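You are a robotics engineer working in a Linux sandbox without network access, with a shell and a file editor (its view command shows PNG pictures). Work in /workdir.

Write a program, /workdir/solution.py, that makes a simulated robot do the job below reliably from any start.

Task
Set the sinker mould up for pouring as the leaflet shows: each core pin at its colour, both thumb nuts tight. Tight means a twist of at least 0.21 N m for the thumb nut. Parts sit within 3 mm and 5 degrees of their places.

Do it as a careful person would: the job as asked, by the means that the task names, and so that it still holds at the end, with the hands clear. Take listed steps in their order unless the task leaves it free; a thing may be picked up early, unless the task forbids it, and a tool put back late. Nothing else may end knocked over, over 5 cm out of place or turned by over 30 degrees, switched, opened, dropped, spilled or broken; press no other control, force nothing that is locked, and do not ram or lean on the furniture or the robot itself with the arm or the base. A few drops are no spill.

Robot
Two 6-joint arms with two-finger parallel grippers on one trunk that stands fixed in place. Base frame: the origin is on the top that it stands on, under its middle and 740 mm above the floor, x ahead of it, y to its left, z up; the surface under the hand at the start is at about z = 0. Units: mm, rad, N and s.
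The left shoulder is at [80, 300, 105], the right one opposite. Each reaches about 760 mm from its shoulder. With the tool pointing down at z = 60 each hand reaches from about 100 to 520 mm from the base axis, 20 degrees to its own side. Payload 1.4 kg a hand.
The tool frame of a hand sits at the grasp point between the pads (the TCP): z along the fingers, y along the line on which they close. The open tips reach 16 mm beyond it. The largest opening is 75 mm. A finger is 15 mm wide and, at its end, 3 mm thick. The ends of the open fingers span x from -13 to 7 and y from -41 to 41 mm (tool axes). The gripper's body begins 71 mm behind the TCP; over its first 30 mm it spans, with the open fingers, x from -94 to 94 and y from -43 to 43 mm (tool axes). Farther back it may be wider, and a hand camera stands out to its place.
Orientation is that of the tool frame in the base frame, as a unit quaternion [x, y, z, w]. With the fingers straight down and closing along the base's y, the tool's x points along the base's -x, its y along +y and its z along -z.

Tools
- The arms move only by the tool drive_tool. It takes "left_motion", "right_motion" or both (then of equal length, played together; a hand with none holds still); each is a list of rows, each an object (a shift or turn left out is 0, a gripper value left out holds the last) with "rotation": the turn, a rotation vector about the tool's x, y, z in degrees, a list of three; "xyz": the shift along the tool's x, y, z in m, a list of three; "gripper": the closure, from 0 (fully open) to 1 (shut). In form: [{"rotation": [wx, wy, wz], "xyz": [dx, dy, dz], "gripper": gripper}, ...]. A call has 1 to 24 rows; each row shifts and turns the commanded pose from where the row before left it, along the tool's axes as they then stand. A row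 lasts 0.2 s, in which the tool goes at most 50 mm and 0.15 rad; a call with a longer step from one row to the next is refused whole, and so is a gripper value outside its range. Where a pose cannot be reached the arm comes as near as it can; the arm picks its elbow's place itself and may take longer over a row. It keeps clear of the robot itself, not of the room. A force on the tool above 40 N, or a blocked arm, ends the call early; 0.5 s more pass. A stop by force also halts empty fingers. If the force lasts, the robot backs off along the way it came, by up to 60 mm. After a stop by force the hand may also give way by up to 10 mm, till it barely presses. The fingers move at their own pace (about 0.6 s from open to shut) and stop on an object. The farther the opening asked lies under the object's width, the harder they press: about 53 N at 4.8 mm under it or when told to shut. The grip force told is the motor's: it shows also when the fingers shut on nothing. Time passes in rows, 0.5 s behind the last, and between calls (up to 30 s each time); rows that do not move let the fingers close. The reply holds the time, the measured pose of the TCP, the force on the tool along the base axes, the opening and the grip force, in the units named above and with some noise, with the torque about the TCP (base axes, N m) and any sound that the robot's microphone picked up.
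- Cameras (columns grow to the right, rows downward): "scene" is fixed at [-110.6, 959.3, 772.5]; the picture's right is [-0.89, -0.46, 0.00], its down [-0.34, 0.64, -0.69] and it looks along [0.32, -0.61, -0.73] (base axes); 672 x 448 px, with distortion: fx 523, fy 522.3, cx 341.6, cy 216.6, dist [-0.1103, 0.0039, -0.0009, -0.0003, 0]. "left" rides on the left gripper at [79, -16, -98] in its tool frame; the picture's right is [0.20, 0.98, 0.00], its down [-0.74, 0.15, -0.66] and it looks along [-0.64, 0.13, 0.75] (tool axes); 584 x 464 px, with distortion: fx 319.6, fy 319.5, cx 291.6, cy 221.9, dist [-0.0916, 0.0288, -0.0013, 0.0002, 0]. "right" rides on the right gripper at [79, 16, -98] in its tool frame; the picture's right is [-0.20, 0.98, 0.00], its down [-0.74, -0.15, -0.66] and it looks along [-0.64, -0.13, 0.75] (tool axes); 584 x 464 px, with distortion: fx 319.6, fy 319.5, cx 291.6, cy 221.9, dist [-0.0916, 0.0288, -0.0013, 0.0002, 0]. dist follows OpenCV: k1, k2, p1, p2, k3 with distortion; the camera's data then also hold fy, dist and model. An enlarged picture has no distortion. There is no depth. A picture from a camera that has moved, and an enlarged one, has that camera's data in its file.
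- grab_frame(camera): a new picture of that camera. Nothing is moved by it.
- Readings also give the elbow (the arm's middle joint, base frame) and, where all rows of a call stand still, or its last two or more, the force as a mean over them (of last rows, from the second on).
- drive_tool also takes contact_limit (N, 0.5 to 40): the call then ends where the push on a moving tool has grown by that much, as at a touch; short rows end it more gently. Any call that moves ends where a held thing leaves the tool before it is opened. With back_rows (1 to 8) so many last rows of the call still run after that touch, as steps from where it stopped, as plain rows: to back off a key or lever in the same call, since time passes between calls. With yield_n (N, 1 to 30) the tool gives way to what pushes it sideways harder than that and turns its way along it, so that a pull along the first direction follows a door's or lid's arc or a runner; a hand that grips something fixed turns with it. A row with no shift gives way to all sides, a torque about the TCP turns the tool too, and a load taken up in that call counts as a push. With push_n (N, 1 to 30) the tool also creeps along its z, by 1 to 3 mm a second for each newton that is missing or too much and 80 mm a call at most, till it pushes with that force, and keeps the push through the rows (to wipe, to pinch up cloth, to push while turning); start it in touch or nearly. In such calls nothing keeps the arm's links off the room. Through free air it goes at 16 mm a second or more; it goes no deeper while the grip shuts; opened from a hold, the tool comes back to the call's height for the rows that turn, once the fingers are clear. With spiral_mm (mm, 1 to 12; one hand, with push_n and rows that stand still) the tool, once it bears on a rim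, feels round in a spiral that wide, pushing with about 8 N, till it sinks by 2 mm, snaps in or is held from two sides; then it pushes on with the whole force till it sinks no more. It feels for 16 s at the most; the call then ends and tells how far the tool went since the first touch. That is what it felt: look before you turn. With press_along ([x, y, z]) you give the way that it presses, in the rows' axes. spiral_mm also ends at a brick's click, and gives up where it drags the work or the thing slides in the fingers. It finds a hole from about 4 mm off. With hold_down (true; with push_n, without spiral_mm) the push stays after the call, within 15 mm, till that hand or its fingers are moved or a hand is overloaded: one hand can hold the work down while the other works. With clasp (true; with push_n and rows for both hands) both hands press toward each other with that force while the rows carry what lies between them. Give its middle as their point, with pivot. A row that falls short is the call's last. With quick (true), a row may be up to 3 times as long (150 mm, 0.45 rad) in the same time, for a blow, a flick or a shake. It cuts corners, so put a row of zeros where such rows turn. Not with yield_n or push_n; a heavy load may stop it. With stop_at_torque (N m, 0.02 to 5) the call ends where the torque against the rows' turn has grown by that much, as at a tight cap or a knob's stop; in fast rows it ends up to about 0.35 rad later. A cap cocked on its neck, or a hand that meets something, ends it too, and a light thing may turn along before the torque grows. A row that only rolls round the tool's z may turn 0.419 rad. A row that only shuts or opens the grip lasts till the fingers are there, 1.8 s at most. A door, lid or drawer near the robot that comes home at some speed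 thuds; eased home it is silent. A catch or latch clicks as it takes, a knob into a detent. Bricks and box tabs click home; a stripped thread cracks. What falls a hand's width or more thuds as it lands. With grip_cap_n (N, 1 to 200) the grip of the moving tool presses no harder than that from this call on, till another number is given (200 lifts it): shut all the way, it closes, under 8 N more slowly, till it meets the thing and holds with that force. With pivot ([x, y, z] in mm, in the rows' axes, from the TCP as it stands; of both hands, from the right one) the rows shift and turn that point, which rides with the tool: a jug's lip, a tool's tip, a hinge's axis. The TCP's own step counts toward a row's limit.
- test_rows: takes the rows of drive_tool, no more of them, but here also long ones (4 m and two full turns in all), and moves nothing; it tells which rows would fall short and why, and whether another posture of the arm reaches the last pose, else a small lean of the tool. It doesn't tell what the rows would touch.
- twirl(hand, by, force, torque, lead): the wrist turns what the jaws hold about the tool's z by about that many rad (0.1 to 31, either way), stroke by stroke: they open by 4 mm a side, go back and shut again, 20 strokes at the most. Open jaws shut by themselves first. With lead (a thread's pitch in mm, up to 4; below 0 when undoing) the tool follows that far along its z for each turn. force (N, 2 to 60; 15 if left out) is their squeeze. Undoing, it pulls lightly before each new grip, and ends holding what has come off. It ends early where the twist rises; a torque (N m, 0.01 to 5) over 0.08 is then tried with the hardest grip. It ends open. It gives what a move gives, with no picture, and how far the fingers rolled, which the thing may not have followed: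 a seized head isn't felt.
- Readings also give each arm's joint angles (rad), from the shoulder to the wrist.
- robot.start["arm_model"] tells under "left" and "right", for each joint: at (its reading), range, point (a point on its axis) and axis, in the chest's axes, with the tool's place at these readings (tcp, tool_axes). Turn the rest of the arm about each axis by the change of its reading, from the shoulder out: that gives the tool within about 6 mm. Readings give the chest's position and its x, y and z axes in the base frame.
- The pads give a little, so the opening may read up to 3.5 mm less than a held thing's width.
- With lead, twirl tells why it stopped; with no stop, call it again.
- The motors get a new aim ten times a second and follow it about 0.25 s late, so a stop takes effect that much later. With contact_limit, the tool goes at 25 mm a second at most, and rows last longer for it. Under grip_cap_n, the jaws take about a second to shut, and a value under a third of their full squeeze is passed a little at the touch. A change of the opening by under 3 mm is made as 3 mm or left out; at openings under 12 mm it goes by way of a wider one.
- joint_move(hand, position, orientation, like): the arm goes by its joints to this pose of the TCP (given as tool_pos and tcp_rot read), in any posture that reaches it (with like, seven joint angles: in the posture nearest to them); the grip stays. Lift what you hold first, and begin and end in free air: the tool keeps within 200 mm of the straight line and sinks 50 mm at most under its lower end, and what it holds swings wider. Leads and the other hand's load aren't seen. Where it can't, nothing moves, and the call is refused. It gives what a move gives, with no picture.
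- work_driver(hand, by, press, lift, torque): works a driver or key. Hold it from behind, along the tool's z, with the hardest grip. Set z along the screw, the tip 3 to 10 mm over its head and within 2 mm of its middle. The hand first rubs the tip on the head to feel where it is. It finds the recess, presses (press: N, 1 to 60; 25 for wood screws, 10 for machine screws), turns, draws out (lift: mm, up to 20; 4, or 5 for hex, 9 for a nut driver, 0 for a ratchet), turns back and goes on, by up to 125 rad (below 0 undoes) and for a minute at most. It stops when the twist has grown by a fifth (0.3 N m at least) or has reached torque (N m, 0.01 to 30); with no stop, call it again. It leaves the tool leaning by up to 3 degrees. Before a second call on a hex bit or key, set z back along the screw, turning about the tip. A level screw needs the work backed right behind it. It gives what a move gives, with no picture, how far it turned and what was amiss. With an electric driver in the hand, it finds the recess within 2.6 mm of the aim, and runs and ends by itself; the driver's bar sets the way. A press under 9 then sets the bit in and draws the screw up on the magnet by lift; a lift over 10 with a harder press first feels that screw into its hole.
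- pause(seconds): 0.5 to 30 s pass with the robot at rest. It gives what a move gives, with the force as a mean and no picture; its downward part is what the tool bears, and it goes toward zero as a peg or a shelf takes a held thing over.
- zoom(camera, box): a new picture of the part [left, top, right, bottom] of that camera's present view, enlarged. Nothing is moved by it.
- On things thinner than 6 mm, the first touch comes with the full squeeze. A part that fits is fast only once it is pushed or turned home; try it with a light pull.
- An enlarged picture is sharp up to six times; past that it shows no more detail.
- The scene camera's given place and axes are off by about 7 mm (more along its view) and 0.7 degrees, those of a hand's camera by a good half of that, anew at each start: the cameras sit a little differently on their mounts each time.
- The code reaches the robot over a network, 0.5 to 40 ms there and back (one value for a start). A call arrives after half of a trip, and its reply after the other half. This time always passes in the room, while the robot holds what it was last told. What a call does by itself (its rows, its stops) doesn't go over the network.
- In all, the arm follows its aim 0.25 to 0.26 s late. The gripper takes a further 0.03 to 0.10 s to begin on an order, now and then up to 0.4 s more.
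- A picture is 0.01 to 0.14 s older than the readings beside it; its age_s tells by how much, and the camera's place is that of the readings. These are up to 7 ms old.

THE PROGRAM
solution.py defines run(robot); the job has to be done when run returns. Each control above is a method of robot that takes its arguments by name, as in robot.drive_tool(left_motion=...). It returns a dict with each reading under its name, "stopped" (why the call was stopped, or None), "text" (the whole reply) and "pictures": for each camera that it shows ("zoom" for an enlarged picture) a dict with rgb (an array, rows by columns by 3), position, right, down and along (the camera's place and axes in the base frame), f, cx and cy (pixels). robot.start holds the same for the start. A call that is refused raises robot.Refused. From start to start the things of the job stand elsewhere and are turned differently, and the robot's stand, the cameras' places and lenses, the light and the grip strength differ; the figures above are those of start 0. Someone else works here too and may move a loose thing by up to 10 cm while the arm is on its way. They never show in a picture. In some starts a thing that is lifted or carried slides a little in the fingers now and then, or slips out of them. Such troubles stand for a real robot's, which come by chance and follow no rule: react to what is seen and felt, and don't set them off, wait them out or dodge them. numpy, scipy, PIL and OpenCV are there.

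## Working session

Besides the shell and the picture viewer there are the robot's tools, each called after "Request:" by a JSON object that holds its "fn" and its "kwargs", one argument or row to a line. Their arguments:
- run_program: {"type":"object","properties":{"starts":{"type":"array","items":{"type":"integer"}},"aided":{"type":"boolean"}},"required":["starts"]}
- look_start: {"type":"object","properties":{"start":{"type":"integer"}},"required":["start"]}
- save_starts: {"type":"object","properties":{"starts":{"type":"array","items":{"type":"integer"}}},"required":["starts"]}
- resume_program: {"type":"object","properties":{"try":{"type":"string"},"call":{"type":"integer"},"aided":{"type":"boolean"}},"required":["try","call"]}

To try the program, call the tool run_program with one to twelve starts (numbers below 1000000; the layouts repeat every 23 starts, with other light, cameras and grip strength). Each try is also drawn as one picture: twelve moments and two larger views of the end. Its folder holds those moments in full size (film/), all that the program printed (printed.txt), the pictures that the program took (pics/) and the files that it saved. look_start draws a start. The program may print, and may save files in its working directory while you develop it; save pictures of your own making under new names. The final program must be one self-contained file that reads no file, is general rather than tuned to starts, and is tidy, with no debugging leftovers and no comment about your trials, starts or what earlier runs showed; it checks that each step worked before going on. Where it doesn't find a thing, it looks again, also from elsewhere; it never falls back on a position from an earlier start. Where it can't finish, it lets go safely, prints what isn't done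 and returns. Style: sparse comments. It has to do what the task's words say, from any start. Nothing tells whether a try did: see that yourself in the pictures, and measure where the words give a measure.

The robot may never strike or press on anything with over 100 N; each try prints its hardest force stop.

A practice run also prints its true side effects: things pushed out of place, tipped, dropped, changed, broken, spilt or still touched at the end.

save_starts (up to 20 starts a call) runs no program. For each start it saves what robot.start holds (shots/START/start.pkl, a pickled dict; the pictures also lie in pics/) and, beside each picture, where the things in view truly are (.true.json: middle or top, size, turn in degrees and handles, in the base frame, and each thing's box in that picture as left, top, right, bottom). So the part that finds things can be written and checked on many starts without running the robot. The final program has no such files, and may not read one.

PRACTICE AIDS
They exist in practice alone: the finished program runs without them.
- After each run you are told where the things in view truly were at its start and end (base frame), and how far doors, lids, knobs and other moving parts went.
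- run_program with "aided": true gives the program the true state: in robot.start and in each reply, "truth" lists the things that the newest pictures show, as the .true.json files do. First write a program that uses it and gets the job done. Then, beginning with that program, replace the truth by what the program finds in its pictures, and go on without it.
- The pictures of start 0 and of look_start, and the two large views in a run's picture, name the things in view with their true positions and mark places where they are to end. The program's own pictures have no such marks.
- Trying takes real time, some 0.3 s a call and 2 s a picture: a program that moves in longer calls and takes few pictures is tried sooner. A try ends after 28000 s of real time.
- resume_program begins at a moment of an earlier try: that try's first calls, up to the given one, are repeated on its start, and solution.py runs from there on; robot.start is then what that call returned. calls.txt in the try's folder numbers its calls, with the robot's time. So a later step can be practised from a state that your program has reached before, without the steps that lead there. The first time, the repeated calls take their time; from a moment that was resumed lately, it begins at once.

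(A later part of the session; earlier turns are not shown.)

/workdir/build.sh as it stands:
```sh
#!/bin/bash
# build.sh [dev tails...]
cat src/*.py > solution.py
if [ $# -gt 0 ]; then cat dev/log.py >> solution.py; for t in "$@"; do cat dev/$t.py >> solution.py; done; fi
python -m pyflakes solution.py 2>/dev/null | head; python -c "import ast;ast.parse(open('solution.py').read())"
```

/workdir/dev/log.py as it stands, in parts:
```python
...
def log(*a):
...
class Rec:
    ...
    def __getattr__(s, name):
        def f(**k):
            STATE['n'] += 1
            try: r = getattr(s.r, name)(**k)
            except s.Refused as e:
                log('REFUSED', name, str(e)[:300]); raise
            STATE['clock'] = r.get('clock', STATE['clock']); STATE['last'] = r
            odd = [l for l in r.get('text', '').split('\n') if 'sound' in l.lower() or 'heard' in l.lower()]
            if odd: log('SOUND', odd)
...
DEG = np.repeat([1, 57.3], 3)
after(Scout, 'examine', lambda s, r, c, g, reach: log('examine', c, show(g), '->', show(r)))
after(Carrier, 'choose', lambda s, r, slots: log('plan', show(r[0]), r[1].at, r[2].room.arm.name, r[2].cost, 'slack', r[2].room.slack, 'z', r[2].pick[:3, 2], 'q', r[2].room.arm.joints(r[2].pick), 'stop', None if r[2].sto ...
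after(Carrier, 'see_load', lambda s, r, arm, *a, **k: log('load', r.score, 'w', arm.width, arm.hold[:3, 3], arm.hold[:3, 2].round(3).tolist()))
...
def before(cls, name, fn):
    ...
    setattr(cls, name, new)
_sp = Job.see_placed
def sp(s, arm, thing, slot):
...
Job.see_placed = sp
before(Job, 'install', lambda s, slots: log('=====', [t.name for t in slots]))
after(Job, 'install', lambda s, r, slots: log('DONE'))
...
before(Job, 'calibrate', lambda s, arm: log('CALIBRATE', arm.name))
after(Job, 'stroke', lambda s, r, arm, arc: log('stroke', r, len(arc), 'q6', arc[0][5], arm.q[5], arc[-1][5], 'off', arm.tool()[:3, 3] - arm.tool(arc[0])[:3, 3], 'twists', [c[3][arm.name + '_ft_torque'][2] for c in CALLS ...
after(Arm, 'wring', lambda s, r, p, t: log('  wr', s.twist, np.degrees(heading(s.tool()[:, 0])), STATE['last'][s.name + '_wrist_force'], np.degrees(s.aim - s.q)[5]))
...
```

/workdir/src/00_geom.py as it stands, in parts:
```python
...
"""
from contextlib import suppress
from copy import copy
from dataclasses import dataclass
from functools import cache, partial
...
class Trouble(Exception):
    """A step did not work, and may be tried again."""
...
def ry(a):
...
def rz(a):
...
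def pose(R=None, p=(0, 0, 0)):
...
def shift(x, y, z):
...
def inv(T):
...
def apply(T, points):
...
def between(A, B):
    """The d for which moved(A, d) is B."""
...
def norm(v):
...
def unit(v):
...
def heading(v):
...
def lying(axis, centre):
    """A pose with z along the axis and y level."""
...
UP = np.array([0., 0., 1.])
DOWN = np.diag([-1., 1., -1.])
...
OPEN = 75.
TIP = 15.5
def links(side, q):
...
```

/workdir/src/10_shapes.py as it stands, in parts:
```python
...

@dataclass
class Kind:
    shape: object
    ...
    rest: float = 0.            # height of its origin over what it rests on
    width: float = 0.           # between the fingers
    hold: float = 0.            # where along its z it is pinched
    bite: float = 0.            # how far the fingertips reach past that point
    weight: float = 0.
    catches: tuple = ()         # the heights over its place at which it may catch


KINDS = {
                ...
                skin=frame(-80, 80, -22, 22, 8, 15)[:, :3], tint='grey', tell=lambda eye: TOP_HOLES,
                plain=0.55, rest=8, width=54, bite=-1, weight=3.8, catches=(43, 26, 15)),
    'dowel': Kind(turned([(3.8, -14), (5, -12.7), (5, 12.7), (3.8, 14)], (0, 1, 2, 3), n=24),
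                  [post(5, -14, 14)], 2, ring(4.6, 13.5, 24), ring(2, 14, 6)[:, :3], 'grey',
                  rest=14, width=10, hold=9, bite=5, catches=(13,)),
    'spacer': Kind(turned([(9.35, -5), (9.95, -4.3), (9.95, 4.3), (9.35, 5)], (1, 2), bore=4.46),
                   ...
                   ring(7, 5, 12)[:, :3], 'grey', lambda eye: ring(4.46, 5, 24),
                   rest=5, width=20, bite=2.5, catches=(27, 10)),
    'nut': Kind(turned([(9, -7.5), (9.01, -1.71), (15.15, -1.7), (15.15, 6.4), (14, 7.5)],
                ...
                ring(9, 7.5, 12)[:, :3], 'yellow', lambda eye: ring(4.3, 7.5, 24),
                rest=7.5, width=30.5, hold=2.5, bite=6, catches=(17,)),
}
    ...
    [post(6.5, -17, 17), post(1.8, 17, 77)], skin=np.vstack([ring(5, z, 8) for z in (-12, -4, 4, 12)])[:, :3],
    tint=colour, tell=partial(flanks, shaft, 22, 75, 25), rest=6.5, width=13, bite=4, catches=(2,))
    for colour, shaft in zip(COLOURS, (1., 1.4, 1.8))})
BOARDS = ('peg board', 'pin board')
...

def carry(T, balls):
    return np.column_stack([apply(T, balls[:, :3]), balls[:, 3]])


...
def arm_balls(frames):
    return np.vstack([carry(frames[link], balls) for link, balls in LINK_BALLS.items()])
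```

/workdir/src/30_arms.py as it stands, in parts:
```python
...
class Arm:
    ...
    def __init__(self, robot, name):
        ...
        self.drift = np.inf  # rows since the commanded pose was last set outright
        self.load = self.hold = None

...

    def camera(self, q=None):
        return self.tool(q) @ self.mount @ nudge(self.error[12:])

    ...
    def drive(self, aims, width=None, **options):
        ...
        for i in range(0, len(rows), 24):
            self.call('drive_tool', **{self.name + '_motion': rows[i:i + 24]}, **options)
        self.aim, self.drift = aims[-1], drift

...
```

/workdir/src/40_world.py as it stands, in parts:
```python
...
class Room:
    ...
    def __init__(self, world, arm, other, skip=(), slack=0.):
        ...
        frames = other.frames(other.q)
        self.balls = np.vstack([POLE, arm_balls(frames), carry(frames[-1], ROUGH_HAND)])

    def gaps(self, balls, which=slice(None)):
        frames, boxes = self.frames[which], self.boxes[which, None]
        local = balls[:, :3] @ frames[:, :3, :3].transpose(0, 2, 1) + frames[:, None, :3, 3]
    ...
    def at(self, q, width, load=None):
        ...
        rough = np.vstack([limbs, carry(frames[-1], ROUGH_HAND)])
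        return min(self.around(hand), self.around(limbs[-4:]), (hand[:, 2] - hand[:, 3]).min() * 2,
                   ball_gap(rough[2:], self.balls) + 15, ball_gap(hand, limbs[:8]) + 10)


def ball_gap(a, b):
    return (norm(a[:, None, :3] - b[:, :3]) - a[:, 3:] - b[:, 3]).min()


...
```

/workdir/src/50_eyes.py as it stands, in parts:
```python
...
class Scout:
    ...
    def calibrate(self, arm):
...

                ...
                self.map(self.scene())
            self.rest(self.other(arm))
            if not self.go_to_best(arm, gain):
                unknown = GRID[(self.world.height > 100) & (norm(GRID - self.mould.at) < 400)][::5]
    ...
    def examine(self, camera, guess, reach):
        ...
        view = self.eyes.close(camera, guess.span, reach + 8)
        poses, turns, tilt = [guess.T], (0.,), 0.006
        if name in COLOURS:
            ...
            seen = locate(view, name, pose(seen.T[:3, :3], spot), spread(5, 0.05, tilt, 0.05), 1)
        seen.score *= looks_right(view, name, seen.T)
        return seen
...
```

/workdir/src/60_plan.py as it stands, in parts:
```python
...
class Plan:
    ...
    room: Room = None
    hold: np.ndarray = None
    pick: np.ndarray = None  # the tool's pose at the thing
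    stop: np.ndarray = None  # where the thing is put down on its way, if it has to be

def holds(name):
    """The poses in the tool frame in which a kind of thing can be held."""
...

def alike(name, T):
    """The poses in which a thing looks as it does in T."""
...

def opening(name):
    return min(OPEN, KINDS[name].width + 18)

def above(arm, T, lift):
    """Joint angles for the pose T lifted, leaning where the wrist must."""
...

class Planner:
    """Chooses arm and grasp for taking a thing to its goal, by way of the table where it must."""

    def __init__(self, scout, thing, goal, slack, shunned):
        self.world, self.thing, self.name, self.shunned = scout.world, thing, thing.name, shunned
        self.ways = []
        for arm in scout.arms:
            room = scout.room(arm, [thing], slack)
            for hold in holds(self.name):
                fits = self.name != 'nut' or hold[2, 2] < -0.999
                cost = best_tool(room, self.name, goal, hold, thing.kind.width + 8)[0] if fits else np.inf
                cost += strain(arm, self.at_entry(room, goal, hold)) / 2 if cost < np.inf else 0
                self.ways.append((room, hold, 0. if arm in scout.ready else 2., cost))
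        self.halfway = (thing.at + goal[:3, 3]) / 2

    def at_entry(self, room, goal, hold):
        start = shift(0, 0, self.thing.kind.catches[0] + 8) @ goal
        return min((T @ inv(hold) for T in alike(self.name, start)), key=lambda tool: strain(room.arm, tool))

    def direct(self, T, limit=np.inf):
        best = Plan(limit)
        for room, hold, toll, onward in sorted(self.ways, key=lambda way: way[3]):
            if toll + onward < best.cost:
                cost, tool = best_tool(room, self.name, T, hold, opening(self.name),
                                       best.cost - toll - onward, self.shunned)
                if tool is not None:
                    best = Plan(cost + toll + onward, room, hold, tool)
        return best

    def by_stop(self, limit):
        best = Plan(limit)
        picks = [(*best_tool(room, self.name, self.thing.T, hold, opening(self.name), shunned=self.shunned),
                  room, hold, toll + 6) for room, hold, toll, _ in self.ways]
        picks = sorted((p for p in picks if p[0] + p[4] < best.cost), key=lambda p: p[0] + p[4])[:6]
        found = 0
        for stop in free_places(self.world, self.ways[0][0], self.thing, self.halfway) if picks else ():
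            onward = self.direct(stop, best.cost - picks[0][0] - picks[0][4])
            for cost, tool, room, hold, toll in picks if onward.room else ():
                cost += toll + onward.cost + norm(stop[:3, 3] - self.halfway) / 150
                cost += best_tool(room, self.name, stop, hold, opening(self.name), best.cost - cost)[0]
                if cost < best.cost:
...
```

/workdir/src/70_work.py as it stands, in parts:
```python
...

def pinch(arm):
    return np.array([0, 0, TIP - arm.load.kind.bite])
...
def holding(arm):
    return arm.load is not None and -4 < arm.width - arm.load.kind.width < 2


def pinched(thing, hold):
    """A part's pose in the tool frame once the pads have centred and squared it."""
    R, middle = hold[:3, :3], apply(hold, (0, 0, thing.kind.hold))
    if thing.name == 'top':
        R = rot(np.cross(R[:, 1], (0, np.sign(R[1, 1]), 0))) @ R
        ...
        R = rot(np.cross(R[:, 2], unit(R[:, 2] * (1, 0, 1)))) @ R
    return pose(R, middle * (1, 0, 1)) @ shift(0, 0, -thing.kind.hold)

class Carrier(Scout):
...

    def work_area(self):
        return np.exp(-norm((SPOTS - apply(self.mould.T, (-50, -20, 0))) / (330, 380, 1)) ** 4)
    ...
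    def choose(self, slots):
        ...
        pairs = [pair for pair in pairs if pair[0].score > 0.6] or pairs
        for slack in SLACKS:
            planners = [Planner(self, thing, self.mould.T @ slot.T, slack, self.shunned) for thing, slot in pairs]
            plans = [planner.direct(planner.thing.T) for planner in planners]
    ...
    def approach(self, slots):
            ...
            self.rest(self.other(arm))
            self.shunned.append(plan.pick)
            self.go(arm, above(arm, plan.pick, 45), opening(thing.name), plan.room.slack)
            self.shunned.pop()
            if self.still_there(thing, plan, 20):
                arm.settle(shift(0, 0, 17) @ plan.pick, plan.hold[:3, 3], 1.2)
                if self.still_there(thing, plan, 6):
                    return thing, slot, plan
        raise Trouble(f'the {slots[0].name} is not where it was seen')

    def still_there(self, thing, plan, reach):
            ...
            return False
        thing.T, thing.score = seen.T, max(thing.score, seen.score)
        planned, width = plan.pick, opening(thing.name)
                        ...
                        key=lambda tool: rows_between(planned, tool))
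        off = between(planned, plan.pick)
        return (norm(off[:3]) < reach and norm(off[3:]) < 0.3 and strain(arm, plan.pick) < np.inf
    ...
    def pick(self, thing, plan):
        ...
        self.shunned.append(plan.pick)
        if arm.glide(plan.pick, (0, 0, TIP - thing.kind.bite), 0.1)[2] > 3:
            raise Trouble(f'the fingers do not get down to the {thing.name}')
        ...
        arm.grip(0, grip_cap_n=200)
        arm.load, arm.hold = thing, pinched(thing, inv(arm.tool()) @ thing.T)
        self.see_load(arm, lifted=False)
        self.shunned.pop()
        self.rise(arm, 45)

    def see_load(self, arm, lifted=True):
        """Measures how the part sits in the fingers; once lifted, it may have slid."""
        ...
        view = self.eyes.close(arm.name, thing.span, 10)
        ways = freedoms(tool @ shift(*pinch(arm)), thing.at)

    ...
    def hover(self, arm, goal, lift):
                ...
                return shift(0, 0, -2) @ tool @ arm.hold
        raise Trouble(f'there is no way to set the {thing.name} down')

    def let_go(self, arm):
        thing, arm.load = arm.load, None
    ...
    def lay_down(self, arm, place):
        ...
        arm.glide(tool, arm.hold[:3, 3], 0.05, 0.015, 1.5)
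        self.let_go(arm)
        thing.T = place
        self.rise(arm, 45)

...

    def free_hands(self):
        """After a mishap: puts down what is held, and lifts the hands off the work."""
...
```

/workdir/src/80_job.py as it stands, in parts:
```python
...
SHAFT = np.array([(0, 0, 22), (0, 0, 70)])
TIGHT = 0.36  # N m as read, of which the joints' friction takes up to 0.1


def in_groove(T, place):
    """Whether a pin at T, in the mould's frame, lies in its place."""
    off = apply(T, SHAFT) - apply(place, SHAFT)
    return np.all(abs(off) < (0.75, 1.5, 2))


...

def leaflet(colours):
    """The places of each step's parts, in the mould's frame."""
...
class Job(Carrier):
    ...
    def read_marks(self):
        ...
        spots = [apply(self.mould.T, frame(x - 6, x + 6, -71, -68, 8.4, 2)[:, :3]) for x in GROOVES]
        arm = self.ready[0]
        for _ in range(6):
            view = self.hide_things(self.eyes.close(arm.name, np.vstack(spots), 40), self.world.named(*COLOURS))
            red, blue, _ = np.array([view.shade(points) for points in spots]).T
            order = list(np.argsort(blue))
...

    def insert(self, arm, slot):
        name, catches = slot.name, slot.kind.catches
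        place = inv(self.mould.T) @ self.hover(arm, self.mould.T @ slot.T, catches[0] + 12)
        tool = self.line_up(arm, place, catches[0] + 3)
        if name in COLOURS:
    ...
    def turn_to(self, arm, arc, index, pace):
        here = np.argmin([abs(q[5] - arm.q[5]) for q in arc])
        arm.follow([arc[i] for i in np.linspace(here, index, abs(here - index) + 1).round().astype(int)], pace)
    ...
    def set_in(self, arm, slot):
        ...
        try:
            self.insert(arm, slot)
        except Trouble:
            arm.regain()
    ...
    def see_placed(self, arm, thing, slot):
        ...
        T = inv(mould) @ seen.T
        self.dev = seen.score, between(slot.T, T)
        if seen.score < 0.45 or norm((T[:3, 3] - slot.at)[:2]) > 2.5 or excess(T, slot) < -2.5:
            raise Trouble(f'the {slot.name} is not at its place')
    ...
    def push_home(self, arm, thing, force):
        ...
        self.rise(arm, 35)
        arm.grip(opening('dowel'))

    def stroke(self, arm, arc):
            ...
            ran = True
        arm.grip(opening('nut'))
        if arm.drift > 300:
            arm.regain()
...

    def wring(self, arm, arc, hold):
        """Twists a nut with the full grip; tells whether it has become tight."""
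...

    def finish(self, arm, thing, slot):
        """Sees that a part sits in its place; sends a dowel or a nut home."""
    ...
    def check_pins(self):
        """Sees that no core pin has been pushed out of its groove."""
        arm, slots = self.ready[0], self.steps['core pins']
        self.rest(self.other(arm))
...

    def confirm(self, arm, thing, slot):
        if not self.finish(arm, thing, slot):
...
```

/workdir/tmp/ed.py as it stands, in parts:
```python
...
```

```bash
cd /workdir && grep -E "examine.*top|plan top" runs/018_start14/log.txt | head -12 | cut -c1-220; grep -hE "examine.*top" runs/01[5-8]*/log.txt | awk '{print $NF}' | sort | tr '\n' ' '; cat > tmp/t.py <<'E'
from off import *
ex=examined('runs/018_start14',['top'])
ims=[]
for r,n,name,g,T,s in ex[:3]:
    v=r.view(n); top=[t for t in r.things if t.name=='top'][0]
    seen=max((locate(v,'top',top.T@pose(rz(a)),spread(15,6,.006,.2),20,np.arange(-.12,.13,.02)) for a in (0,np.pi)),key=lambda t:t.score)
    print(n,s,seen.score,clarity(v,lambda e:TOP_HOLES,seen.T),clarity(v,lambda e:TOP_RIM,seen.T),seen.at)
    ims+=[v.rgb,draw(v,KINDS['top'].shape,seen.T)]
save(ims[:4],2)
E
python tmp/t.py
```

```text
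[265 425s] plan top[440.2 -67.1   8. ] z[0. 0. 1.] s0.78 [ 0.  0. 34.] right 11.54 slack 0 z [ 0.  0. -1.] q [ 0.6   0.92  0.9   1.33  1.57 -0.59] stop [ 170. -110.]
[297 474s] plan top[440.2 -67.1   8. ] z[0. 0. 1.] s0.78 [ 0.  0. 34.] right 9.43 slack 0 z [ 0.  0. -1.] q [ 0.6   0.87  0.98  1.25  1.53 -0.58] stop [ 230. -140.]
[300 481s] examine right top[440.2 -67.1   8. ] z[0. 0. 1.] s0.78 -> top[446.6 -58.1   8.1] z[-0.02 -0.01  1.  ] s0.54
[306 489s] plan top[440.7 -59.5   8. ] z[0. 0. 1.] s0.89 [ 0.  0. 34.] right 9.25 slack 0 z [ 0.  0. -1.] q [ 0.62  0.89  0.93  1.27  1.53 -0.59] stop [ 260. -170.]
[310 499s] examine right top[440.7 -59.5   8. ] z[0. 0. 1.] s0.89 -> top[446.6 -57.7   8.1] z[-0.02 -0.02  1.  ] s0.53
[316 508s] plan top[442.  -60.1   8. ] z[0. 0. 1.] s0.90 [ 0.  0. 34.] right 9.28 slack 0 z [ 0.  0. -1.] q [ 0.62  0.9   0.93  1.27  1.53 -0.59] stop [ 260. -170.]
[319 518s] examine right top[442.  -60.1   8. ] z[0. 0. 1.] s0.90 -> top[446.6 -57.6   8.1] z[-0.02 -0.01  1.  ] s0.56
[321 522s] examine right top[446.6 -57.6   8.1] z[-0.02 -0.01  1.  ] s0.90 -> top[448.  -57.5   8. ] z[-0.02 -0.01  1.  ] s0.47
[329 531s] plan top[441.4 -59.4   8. ] z[0. 0. 1.] s0.89 [ 0.  0. 34.] right 9.28 slack 0 z [ 0.  0. -1.] q [ 0.62  0.9   0.93  1.27  1.53 -0.59] stop [ 260. -170.]
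[332 540s] examine right top[441.4 -59.4   8. ] z[0. 0. 1.] s0.89 -> top[446.6 -57.8   8.1] z[-0.02 -0.01  1.  ] s0.54
[338 549s] plan top[440.9 -59.4   8. ] z[0. 0. 1.] s0.90 [ 0.  0. 34.] right 9.25 slack 0 z [ 0.  0. -1.] q [ 0.62  0.9   0.93  1.27  1.53 -0.59] stop [ 260. -170.]
[341 558s] examine right top[440.9 -59.4   8. ] z[0. 0. 1.] s0.90 -> top[446.4 -57.4   8. ] z[-0.02 -0.01  1.  ] s0.55
s0.44 s0.45 s0.45 s0.45 s0.45 s0.45 s0.45 s0.46 s0.46 s0.46 s0.46 s0.47 s0.47 s0.47 s0.47 s0.47 s0.48 s0.49 s0.51 s0.51 s0.51 s0.51 s0.51 s0.52 s0.52 s0.52 s0.52 s0.52 s0.52 s0.52 s0.52 s0.53 s0.53 s0.53 s0.53 s0.53 s0.53 s0.53 s0.53 s0.54 s0.54 s0.54 s0.54 s0.54 s0.54 s0.55 s0.55 s0.55 s0.55 s0.55 s0.55 s0.55 s0.56 s0.56 s0.56 s0.56 s0.56 s0.57 s0.57 s0.57 s0.63 s0.65 s0.67 s0.69 s0.70 s0.70 s0.71 s0.71 s0.71 s0.73 s0.74 s0.74 s0.74 s0.78 s0.78 s0.78 s0.79 s0.80 300 0.54 0.7619711321772034 0.7996902151082971 0.9769402262433184 [445.91 -59.04  10.56]
310 0.53 0.7592004129613888 0.79870728088095 0.9788546540976796 [445.8  -58.51  10.59]
319 0.56 0.7538563200994571 0.7968845657262733 0.9765317274693164 [446.1  -58.45  10.43]
```

View /workdir/tmp/m.png

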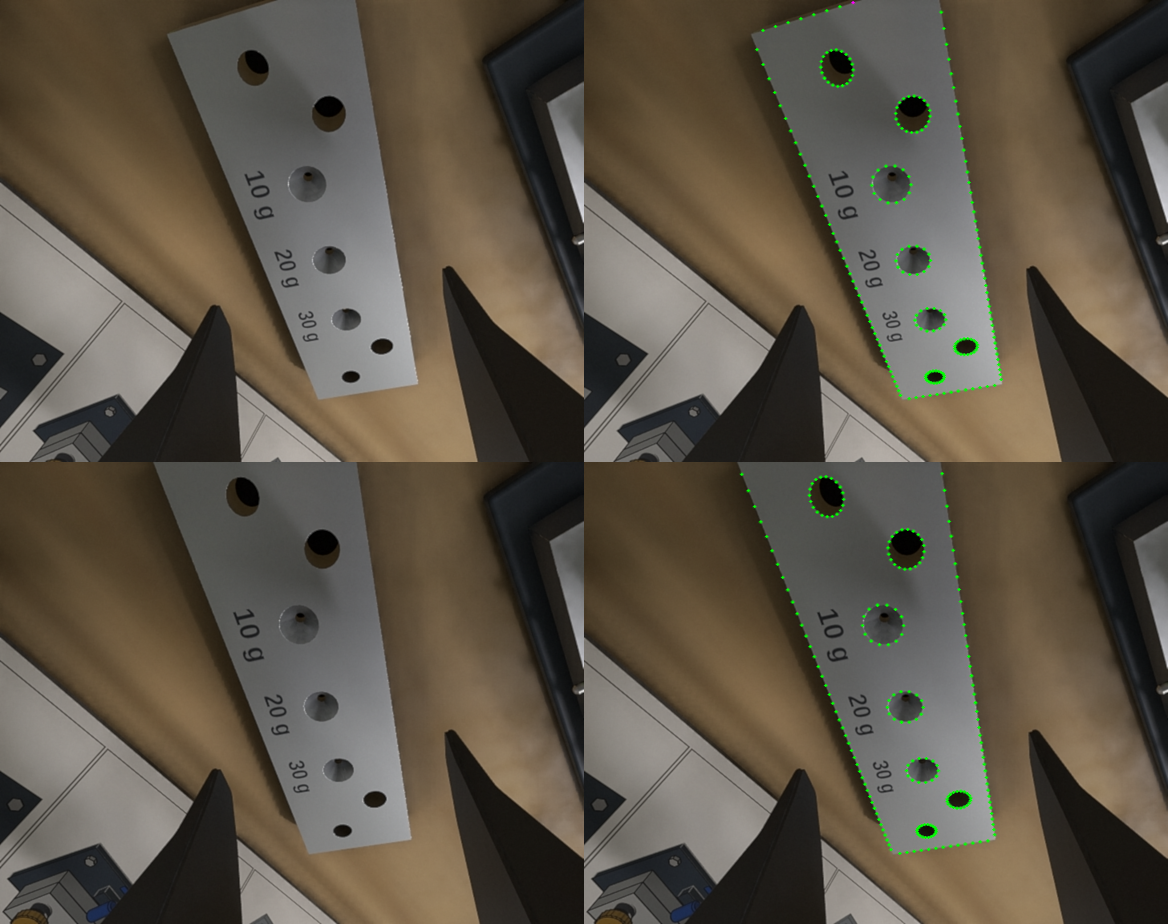

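```bash
cd /workdir && cp -r src src_018 && cat > tmp/e.py <<'E'
from ed import sub
sub('00','from dataclasses import dataclass','from dataclasses import dataclass, replace')
sub('10','''@dataclass
class Kind:''','''@dataclass(frozen=True)
class Grasp:
    width: float
    pinch: tuple         # the point of the tool at which the part is pinched
    along: float = 0.    # where that is on the part's z
    tilt: float = 0.
    turn: float = 0.
    play: float = 18.    # how much wider than the part the fingers come
    toll: float = 0.
    aside: bool = False  # whether it only serves to put the part down better

    @property
    def hold(self):
        """The part's pose in the tool frame."""
        return pose(DOWN @ ry(self.tilt) @ rz(self.turn), self.pinch) @ shift(0, 0, -self.along)

    @property
    def opening(self):
        return float(np.clip(self.width + self.play, 13, OPEN))


@dataclass
class Kind:''',
('''    width: float = 0.           # between''','''    weight: float'''),'''    grasp: Grasp = None
''',
'rest=8, width=54, bite=-1,','rest=8, grasp=Grasp(54, (0, 0, TIP + 1)),',
'rest=14, width=10, hold=9, bite=5,','rest=14, grasp=Grasp(10, (0, 0, TIP - 5), 9),',
'rest=5, width=20, bite=2.5,','rest=5, grasp=Grasp(20, (0, 0, TIP - 2.5)),',
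'rest=7.5, width=30.5, hold=2.5, bite=6,','rest=7.5, grasp=Grasp(30.5, (0, 0, TIP - 6), 2.5),',
'rest=6.5, width=13, bite=4, catches','\n    rest=6.5, grasp=Grasp(13, (0, 0, TIP - 4), tilt=np.pi / 2), catches',
'75, 25), \n','75, 25),\n',
'''def carry(T, balls):''','''def rods(*parts):
    return np.vstack([beads(a, b, int(norm(np.subtract(b, a)) / 22) + 2, r) for a, b, r in parts])


def carry(T, balls):''',
'''for link, balls in LINK_BALLS.items()])
''','''for link, balls in LINK_BALLS.items()])


# The controller keeps the hand off the pole and off each arm's foot, shoulder and upper arm.
GUARDED = [rods(((0, 0, 24), (-57, 0, 91), 50), ((5, 0, 75), (-88, 0, 294), 22)),
           rods(((0, -68, 29), (0, 68, 29), 42)), rods(((6, -8, -14), (13, 2, -8), 49)),
           rods(((5, 0, 18), (-20, 0, 198), 38))]


@cache
def guarded_hand(side, width):
    camera = rods(((88, -29, -110), (97, -16, -117), 11), ((2, -4, -127), (84, -14, -102), 13))
    body = rods(((-28, 6, -104), (-86, 0, -186), 42), ((-22, -24, -87), (-26, 24, -62), 25),
                ((-84, -25, -77), (-89, 31, -83), 20))
    finger = rods(((3, 2, 5), (3, 25, -66), 11), ((-19, -6, -20), (-77, 13, -68), 25)) + (0, width / 2, 0, 0)
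    return np.vstack([camera * (1, side, 1, 1), body, finger, finger * (1, -1, 1, 1)])
''')
sub('30','self.load = self.hold = None','self.load = self.hold = self.grasp = None',
'''    def camera(self, q=None):''','''    def guarded(self, q):
        shoulder, upper_arm = self.foot @ links(self.side, q)[:2]
        return np.vstack(list(map(carry, (np.eye(4), self.foot, shoulder, upper_arm), GUARDED)))

    def camera(self, q=None):''',
'''            self.call('drive_tool', **{self.name + '_motion': rows[i:i + 24]}, **options)
''','''            motion = {self.name + '_motion': rows[i:i + 24]}
            with suppress(self.robot.Refused):
                if len(rows) > 3 and 'would meet' in self.robot.test_rows(**motion)['text']:
                    raise Trouble('the arm would meet the robot')
            self.call('drive_tool', **motion, **options)
''')
sub('40','''carry(frames[-1], ROUGH_HAND)])

    def gaps''','''carry(frames[-1], ROUGH_HAND)])
        self.guarded = other.guarded(other.q)

    def gaps''',
'''        return min(self.around(hand), self.around(limbs[-4:]), (hand[:, 2] - hand[:, 3]).min() * 2,
                   ball_gap(rough[2:], self.balls) + 15, ball_gap(hand, limbs[:8]) + 10)
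''','''        return min(self.around(hand), self.around(limbs[-4:]), (hand[:, 2] - hand[:, 3]).min() * 2,
                   ball_gap(rough[2:], self.balls) + 15, self.to_guard(q, width) if rough[-5:, 0].min() < 260 else 40)

    def to_guard(self, q, width):
        hand = carry(self.arm.nominal(q), guarded_hand(self.arm.side, round(width)))
        return ball_gap(hand, np.vstack([self.guarded, self.arm.guarded(q)])) - 2
''')
sub('50',('''        poses, turns, tilt = [guess.T]''','''        seen.score *= looks_right'''),'''        poses, turns, tilt, sink = [shift(*guess.at)], np.arange(-0.12, 0.13, 0.02), 0.006, 0.05
        axis = unit(guess.T[:3, 2] * (1, 1, 0))
        if name in COLOURS:
            poses = [lying(way * axis + slope * UP, guess.at) for way in (1, -1) for slope in (-0.12, 0.02, 0.16)]
            tilt = 0.08
        elif name == 'top':
            poses = [pose(rz(heading(guess.T[:, 0]) + turn), guess.at) for turn in (0, np.pi)]
            sink = 2
        elif guess.upright:
            turns = (0,)
        else:
            poses = [lying(axis, guess.at)]
        seen = max((locate(view, name, T, spread(15, 6, tilt, 0.2), reach, turns) for T in poses),
                   key=lambda thing: thing.score)
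        rest = kind.rest if seen.upright else kind.grasp.width / 2 + 15 * abs(seen.T[2, 2])
        drop = min((seen.at[2] - rest - z for z in self.world.levels(seen.at, guess)), key=abs)
        if abs(drop) < 2 + sink + 8 / view.scale(seen.at) + 2 * np.sqrt(seen.cov[2, 2]) or seen.at[2] < rest:
            spot = view.at_height(view.project(seen.at), seen.at[2] - drop)
            seen = locate(view, name, pose(seen.T[:3, :3], spot), spread(5, sink, tilt, 0.05), 1)
''')
sub('60',('''    hold: np.ndarray = None
''','''    pick: np'''),'''    grasp: Grasp = None
''',
('def holds(name):','def alike'),'''def end_grasp(tilt):
    """A slanted grasp on a lying dowel's end, by the low corner of the fingertips."""
    down = ry(tilt - np.sign(tilt) * np.pi / 2)[:, 2]
    corner = (-4 if tilt > 0 else 7, 0, TIP)
    return replace(KINDS['dowel'].grasp, pinch=tuple(corner - 3.8 * down), tilt=tilt, aside=True)


def grasps(name, cramped):
    """The ways in which a kind of part can be held."""
    plain = KINDS[name].grasp
    ways = [replace(plain, tilt=plain.tilt + tilt) for tilt in np.radians([0, -10, 10, -20, 20, -30, 30])]
    if name == 'top':
        ways += [replace(way, turn=np.pi) for way in ways]
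    elif name == 'dowel':
        ways += [replace(plain, tilt=tilt, along=0, pinch=(0, 0, TIP - 3)) for tilt in np.radians([70, 90, 110])]
        ways += map(end_grasp, np.radians([58, 62, -45, -50]))
    elif name in COLOURS:
        ways += [replace(way, tilt=-way.tilt) for way in ways]
        if cramped:
            ways += ([replace(way, along=along, toll=1) for way in ways for along in (-10, 10)]
                     + [replace(way, along=along, width=3, pinch=(0, 0, TIP - 3), aside=True)
                        for way in ways for along in (30, 50, 68)])
    return ways + [replace(way, play=8, toll=way.toll + 2) for way in ways if cramped]


''',
('def opening(name):','def above'),'',
('class Planner:',None),'''class Planner:
    """Chooses arm and grasp for taking a thing to its goal, by way of the table where it must."""

    def __init__(self, scout, thing, goal, slack):
        self.scout, self.thing = scout, thing
        self.halfway = (thing.at + goal[:3, 3]) / 2
        self.ways = []
        for arm in scout.arms:
            room = scout.room(arm, [thing], slack)
            self.ways += [(room, grasp, grasp.toll + 2 * (arm not in scout.ready), self.at_goal(room, goal, grasp))
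                          for grasp in grasps(thing.name, slack > 0)]
        self.ways.sort(key=lambda way: way[2] + way[3])

    def at_goal(self, room, goal, grasp):
        name, hold = self.thing.name, grasp.hold
        if grasp.aside:
            return 12.
        if name == 'nut' and grasp.tilt:
            return np.inf
        entry = shift(0, 0, self.thing.kind.catches[0] + 8) @ goal
        return (best_tool(room, name, goal, hold, grasp.width + 8, shunned=self.scout.shunned)[0]
                + min(strain(room.arm, T @ inv(hold)) for T in alike(name, entry)) / 2)

    def take(self, room, T, grasp, limit=np.inf):
        if grasp.aside and abs(T[2, 2]) > 0.8:
            return np.inf, None
        return best_tool(room, self.thing.name, T, grasp.hold, grasp.opening, limit, self.scout.shunned)

    def direct(self, T, limit=np.inf):
        best = Plan(limit)
        for room, grasp, toll, onward in self.ways:
            if toll + onward < best.cost:
                cost, tool = self.take(room, T, grasp, best.cost - toll - onward)
                if tool is not None:
                    best = Plan(cost + toll + onward, room, grasp, tool)
        return best

    def by_stop(self, limit):
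        best, picks = Plan(limit), []
        for room, grasp, toll, _ in self.ways:
            cost, tool = self.take(room, self.thing.T, grasp, limit - toll - 6)
            if tool is not None and not grasp.aside:
                picks.append(Plan(cost + toll + 6, room, grasp, tool))
        picks = sorted(picks, key=lambda plan: plan.cost)[:6]
        found = 0
        for stop in free_places(picks[0].room, self.thing, self.thing.upright, self.halfway) if picks else ():
            onward = self.direct(stop, best.cost - picks[0].cost)
            for plan in picks if onward.room else ():
                cost = plan.cost + onward.cost + norm(stop[:3, 3] - self.halfway) / 150
                cost += self.take(plan.room, stop, plan.grasp, best.cost - cost)[0]
                if cost < best.cost:
                    best = replace(plan, cost=cost, stop=stop)
            found += best.room is not None
            if found > 120:
                break
        return best


def free_places(room, thing, upright, near):
    """Poses on bare table where a thing can be put down, the nearest first."""
    world, kind = room.world, thing.kind
    roomy = ((ndimage.distance_transform_edt(world.bare & (world.height == 0), CELL) > 25)
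             & (ndimage.distance_transform_edt(world.height < 100, CELL) > 60))
    for foot in world.named('foot'):
        roomy &= norm(GRID - foot.at) > 160
    spots = GRID[::3, ::3][roomy[::3, ::3]]
    balls = balls_of(kind)
    for spot in spots[np.argsort(norm(spots - near))][:200]:
        if upright:
            places = [pose(rz(a), spot + UP * kind.rest) for a in SPINS[::2 if thing.name == 'top' else 24]]
        else:
            places = [lying(rz(a)[:, 0], spot + UP * kind.grasp.width / 2) for a in SPINS[::2]]
        yield from (T for T in places if room.around(carry(T, balls)) > 15)


''')
sub('70',('def pinch(arm):','def toe'),'',
'arm.width - arm.load.kind.width','arm.width - arm.grasp.width',
('def pinched(thing, hold):','    if thing.name =='),'''def pinched(thing, hold, grasp):
    """A part's pose in the tool frame once the pads have centred and squared it."""
    R, middle = hold[:3, :3], apply(hold, (0, 0, grasp.along))
''','shift(0, 0, -thing.kind.hold)','shift(0, 0, -grasp.along)',
'slack, self.shunned) for thing','slack) for thing',
'opening(thing.name), plan.room.slack)','plan.grasp.opening, plan.room.slack)',
'@ plan.pick, plan.hold[:3, 3], 1.2)','@ plan.pick, plan.grasp.pinch, 1.2)',
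('        thing.T, thing.score = seen.T, max','        off = between(planned'),'''        planned, hold, width = plan.pick, plan.grasp.hold, plan.grasp.opening
        thing.T = min(alike(thing.name, seen.T), key=lambda T: rows_between(planned, T @ inv(hold)))
        thing.score, plan.pick = max(thing.score, seen.score), thing.T @ inv(hold)
''',
'(0, 0, TIP - thing.kind.bite), 0.1)','plan.grasp.pinch, 0.1)',
'arm.load, arm.hold = thing, pinched(thing, inv(arm.tool()) @ thing.T)','arm.load, arm.grasp, arm.hold = thing, plan.grasp, pinched(thing, inv(arm.tool()) @ thing.T, plan.grasp)',
'shift(*pinch(arm))','shift(*arm.grasp.pinch)',
('''        for slack in SLACKS:
            _, tool = best_tool''','''        raise Trouble(f'there is no way to set'''),'''        for slack in np.repeat(SLACKS, 2):
            _, tool = best_tool(self.room(arm, slack=slack), thing.name, shift(0, 0, 2) @ goal, arm.hold,
                                arm.grasp.width + 8, shunned=self.shunned)
            if tool is not None:
                with suppress(Trouble), self.attempt(tool):
                    self.go(arm, above(arm, tool, lift + 15), slack=slack)
                    arm.follow([above(arm, tool, lift - 2)], 0.25)
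                    return shift(0, 0, -2) @ tool @ arm.hold
                if arm.drift == np.inf or not holding(arm):
                    break
''',
('    def let_go','    def free_hands'),'''    def let_go(self, arm, play):
        thing, arm.load = arm.load, None
        thing.T = arm.tool() @ arm.hold
        arm.relax()
        arm.grip(max(13, arm.grasp.width + play))
        self.rise(arm, 45)

    def lay_down(self, arm, place):
        thing = arm.load
        place = self.hover(arm, place, 15)
        self.see_load(arm)
        tool = place @ inv(arm.hold)
        with self.attempt(tool):
            arm.settle(shift(0, 0, 5) @ tool, arm.hold[:3, 3], 1.5)
            arm.glide(tool, arm.hold[:3, 3], 0.05, 0.015, 1.5)
        self.let_go(arm, 15)
        thing.T = place

    def fetch(self, slots):
        """Picks up a part in a grasp that can take it to one of these places."""
        for _ in range(5):
            thing, slot, plan = self.approach(slots)
            self.pick(thing, plan)
            if plan.grasp.aside:
                self.put_aside(plan.room.arm)
            elif plan.stop is None:
                return plan.room.arm, slot
            else:
                self.lay_down(plan.room.arm, plan.stop)
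        raise Trouble(f'the {thing.name} cannot be brought round')

    def put_aside(self, arm):
        """Puts the load down where it is easy to take again. A dowel held aslant is stood on its end."""
        def options():
            for place in free_places(room, thing, thing.upright or standing, tcp):
                again = best_tool(room, thing.name, place, plain.hold, plain.opening, 6)[0]
                tipped = [shift(0, 0, 0.4) @ place @ pose(rz(a) @ ry(0.1)) for a in SPINS[::2]]
                for T in (tipped if standing else [place]) if again < 6 else ():
                    cost, tool = best_tool(room, thing.name, T, arm.hold, plain.opening, 16, self.shunned)
                    if tool is not None:
                        yield cost + again + norm(T[:3, 3] - tcp) / 100, T

        self.rise(arm, max(10, 90 - arm.tool()[2, 3]))
        thing, plain, tcp = arm.load, arm.load.kind.grasp, arm.tool()[:3, 3]
        standing = thing.name == 'dowel' and arm.grasp.aside
        for slack in SLACKS:
            room = self.room(arm, slack=slack)
            if found := list(islice(options(), 100)):
                self.lay_down(arm, min(found, key=lambda option: option[0])[1])
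                return
        raise Trouble(f'there is no room to put the {thing.name} down')

''',
'''    def work_area(self):''','''    @contextmanager
    def attempt(self, tool):
        """A pose of the tool at which there is trouble is shunned from then on."""
        try:
            yield
        except Trouble:
            self.shunned.append(tool)
            raise

    def work_area(self):''',
'''            self.shunned.append(plan.pick)
            self.go(arm, above(arm, plan.pick, 45), plan.grasp.opening, plan.room.slack)
            self.shunned.pop()
            if self.still_there(thing, plan, 20):
                arm.settle(shift(0, 0, 17) @ plan.pick, plan.grasp.pinch, 1.2)
                if self.still_there(thing, plan, 6):
                    return thing, slot, plan
''','''            with self.attempt(plan.pick):
                self.go(arm, above(arm, plan.pick, 45), plan.grasp.opening, plan.room.slack)
                if self.still_there(thing, plan, 20):
                    arm.settle(shift(0, 0, 17) @ plan.pick, plan.grasp.pinch, 1.2)
                    if self.still_there(thing, plan, 6):
                        return thing, slot, plan
''',
('''        self.shunned.append(plan.pick)
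        if arm.glide''','''        self.rise(arm, 45)

    def see_load'''),'''        with self.attempt(plan.pick):
            if arm.glide(plan.pick, plan.grasp.pinch, 0.1)[2] > 3:
                raise Trouble(f'the fingers do not get down to the {thing.name}')
            arm.grip(0, grip_cap_n=7)
            arm.grip(0, grip_cap_n=200)
            arm.load, arm.grasp = thing, plan.grasp
            arm.hold = pinched(thing, inv(arm.tool()) @ thing.T, plan.grasp)
            self.see_load(arm, lifted=False)
''')
sub('00','from contextlib import suppress','from contextlib import contextmanager, suppress')
sub('80',"TIGHT = 0.36  # N m as read, of which the joints' friction takes up to 0.1","TIGHT, FIRM = 0.45, 0.34  # N m as read, of which the joints' friction takes up to 0.1",
'def in_groove(T, place):','def in_groove(T, place, within=(0.75, 1.5, 2)):','< (0.75, 1.5, 2))\n','< within)\n',
('''            red, blue, _ = np.array([view.shade''','''            self.rest(self.other(arm))
            self.go_to_best(arm, lambda finder: finder.sees(np'''),'''            for i, points in enumerate(spots):
                if view.sees(points).mean() > 0.4:
                    votes[i] += [has_tint(view.shade(points), colour) for colour in COLOURS]
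            *_, second, best = sorted((votes[range(3), order].sum(), order) for order in permutations(range(3)))
            if best[0] > second[0] and (votes[range(3), best[1]] > 0).sum() > 1:
                return [COLOURS[i] for i in best[1]]
''',
'''        arm = self.ready[0]
        for _ in range(6):''','''        arm, votes = self.ready[0], np.zeros((3, 3))
        for _ in range(6):''',
('''        place = inv(self.mould.T) @ self.hover''','''        tool = self.line_up(arm, place, catches'''),'',
'def insert(self, arm, slot):','def insert(self, arm, slot, place):',
'''            self.insert(arm, slot)
''','''            goal = self.hover(arm, self.mould.T @ slot.T, slot.kind.catches[0] + 12)
            with self.attempt(goal @ inv(arm.hold)):
                self.insert(arm, slot, inv(self.mould.T) @ goal)
''',
'''        self.let_go(arm)
        self.rise(arm, 45)
''','''        self.let_go(arm, 9)
''',
'''        self.dev = seen.score, between(slot.T, T)
''','',
"arm.grip(opening('dowel'))","arm.grip(thing.kind.grasp.opening)",
'''        arm.grip(opening('nut'))
        if arm.drift''','''        arm.grip(NUT.opening)
        if arm.drift''',
('    def wring(self, arm, arc, hold):','    def finish'),'''    def wring(self, arm, arc):
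        """Twists a nut with the full grip; gives the twist that it has borne."""
        middle = len(arc) // 2
        self.turn_to(arm, arc, middle, 0.9)
        arm.settle(arm.tool(arc[middle]), NUT.pinch, 1.)
        arm.grip(0, grip_cap_n=10)
        arm.grip(0, grip_cap_n=200)
        arm.relax()
        start, twists = arm.tool(), [0.] * 4
        while np.mean(twists[-4:]) < TIGHT and len(twists) < 60 and between(start, arm.tool())[5] > -0.7:
            arm.wring(apply(start, NUT.pinch), np.clip(TIGHT + 0.07 - arm.twist, -0.1, 0.25))
            twists.append(arm.twist)
        arm.relax()
        arm.grip(NUT.opening)
        return np.mean(twists[-4:])

    def tighten(self, arm, thing, slot):
        """Runs a nut down its stud stroke by stroke, and twists it tight."""
        arc = self.arc(arm, shift(*thing.at[:2], slot.at[2]), NUT.hold)
        self.go(arm, above(arm, arm.tool(arc[nearest(arm, arc)]), 35), NUT.opening, 1)
        heights = [excess(self.see_placed(arm, thing, slot), slot)]
        arc = self.arc(arm, shift(*thing.at[:2], slot.at[2]), NUT.hold)
        arm.glide(arm.tool(arc[nearest(arm, arc)]), NUT.pinch)
        low, twists = heights[0] < 1.2, [0.]
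        for _ in range(200 // len(arc) * 4):
            if low:
                twists.append(self.wring(arm, arc))
                if twists[-1] >= TIGHT or min(twists[-2:]) >= FIRM:
                    self.rise(arm, 45)
                    return
            ran = self.stroke(arm, arc)
            heights.append(excess(self.see_placed(arm, thing, slot), slot))
            low = heights[-1] < 2.2 and (not ran or heights[-2] - heights[-1] < 0.25)
        raise Trouble('the nut does not come tight')

''',
'here = np.argmin([abs(q[5] - arm.q[5]) for q in arc])','here = nearest(arm, arc)',
'def leaflet(colours):','''def nearest(arm, arc):
    return np.argmin([abs(q[5] - arm.q[5]) for q in arc])


def leaflet(colours):''',
'TIGHT, FIRM =',"NUT = KINDS['nut'].grasp\nTIGHT, FIRM =",
('''        arm, slots = self.ready[0], self.steps['core pins']''','    def confirm'),'''        def stays(slot):
            with suppress(Trouble):
                return in_groove(self.see_placed(arm, copy(slot), slot), slot.T, (1.5, 2.4, 3.5))

        arm, slots = self.ready[0], self.steps['core pins']
        self.rest(self.other(arm))
        for _ in range(3):
            self.look_over(arm, slots)
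            slots = [slot for slot in slots if not stays(slot)]
            if not slots:
                return
        for slot in slots:
            for thing in (slot, *self.world.named(slot.name)):
                thing.placed = False
        raise Trouble('a core pin has left its groove')

''')
sub('dev/log.py',('_sp = Job.see_placed',"before(Job, 'install'"),'''_loc = locate
def locate(*a, **k):
    STATE['seen'] = r = _loc(*a, **k); return r
_mh = Job.mould_here
def mh(s, arm):
    STATE['mould'] = r = _mh(s, arm); return r
Job.mould_here = mh
_sp = Job.see_placed
def sp(s, arm, thing, slot):
    try: return _sp(s, arm, thing, slot)
    finally: log('placed', slot.name, STATE['seen'].score, between(slot.T, inv(STATE['mould']) @ STATE['seen'].T) * DEG)
Job.see_placed = sp
''',", 'twists', [c[3][arm.name + '_ft_torque'][2] for c in CALLS[-6:]]","",
"'slack', r[2].room.slack,","'slack', r[2].room.slack, 'grasp', np.array([r[2].grasp.along, np.degrees(r[2].grasp.tilt), r[2].grasp.play, r[2].grasp.aside]),",
"""            STATE['n'] += 1
""","""            STATE['n'] += 1
            if name == 'test_rows':
                r = s.r.test_rows(**k)
                if 'every row' not in r['text']: log('TEST_ROWS', r['text'][:200])
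                return r
""")
E
python tmp/e.py && ./build.sh undo && grep -n "kind.width\|kind.hold\|kind.bite\|opening(\|holds(" src/*.py; cat > tmp/t.py <<'E'
from off import *
for st,names in ((7,COLOURS),(9,COLOURS),(12,COLOURS),(2,['dowel']),(19,['dowel']),(16,['dowel']),(6,COLOURS)):
    j=job_of(f'runs/018_start{st}'); marks=eval(re.search(r'marks (.*)',open(f'runs/018_start{st}/log.txt').read())[1]); j.steps=leaflet(marks)
    for name in names:
        if not j.world.loose(name): continue
        slots=[s for v in j.steps.values() for s in v if s.name==name]
        t0=time.time(); j.lose=lambda t:None
        try:
            th,sl,p=j.choose(slots); g=p.grasp
            print(st,name,th.at,p.room.arm.name,round(p.cost,1),'slack',p.room.slack,(g.along,round(np.degrees(g.tilt)),g.play,g.aside),p.pick[:3,2],None if p.stop is None else p.stop[:3,3],round(time.time()-t0,1),flush=True)
        except Trouble as e: print(st,name,e,round(time.time()-t0,1),flush=True)
E
python tmp/t.py
```

```text
src/10_shapes.py:148:    def opening(self):
7 yellow [ 98.79 618.25   6.61] left 12.2 slack 1 (50, 90, 18.0, True) [ 0.    0.01 -1.  ] None 1.8
9 red [218.99 270.02   6.56] left 12.1 slack 1 (50, -90, 18.0, True) [ 0. -0. -1.] None 2.7
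9 blue [174.93 384.33   6.76] left 3.7 slack 1 (-10, 90, 18.0, False) [ 0.02 -0.04 -1.  ] None 1.6
12 red [140.93 482.51   7.59] left 4.0 slack 1 (-10, 90, 8, False) [ 0.04  0.06 -1.  ] None 1.3
2 dowel [273.63 478.42   5.1 ] left 15.4 slack 0 (9, 62, 18.0, True) [ 0.   -0.46 -0.89] None 22.7
19 dowel [430.41 332.3    5.2 ] left 16.0 slack 0 (9, -50, 18.0, True) [ 0.64 -0.1  -0.76] None 1.6
16 dowel [126.48 243.88  14.  ] right 18.6 slack 0 (9, -30, 18.0, False) [-0.41  0.3  -0.86] [200. 130.  14.] 4.6
6 blue there is no way to take the blue 5.9
```

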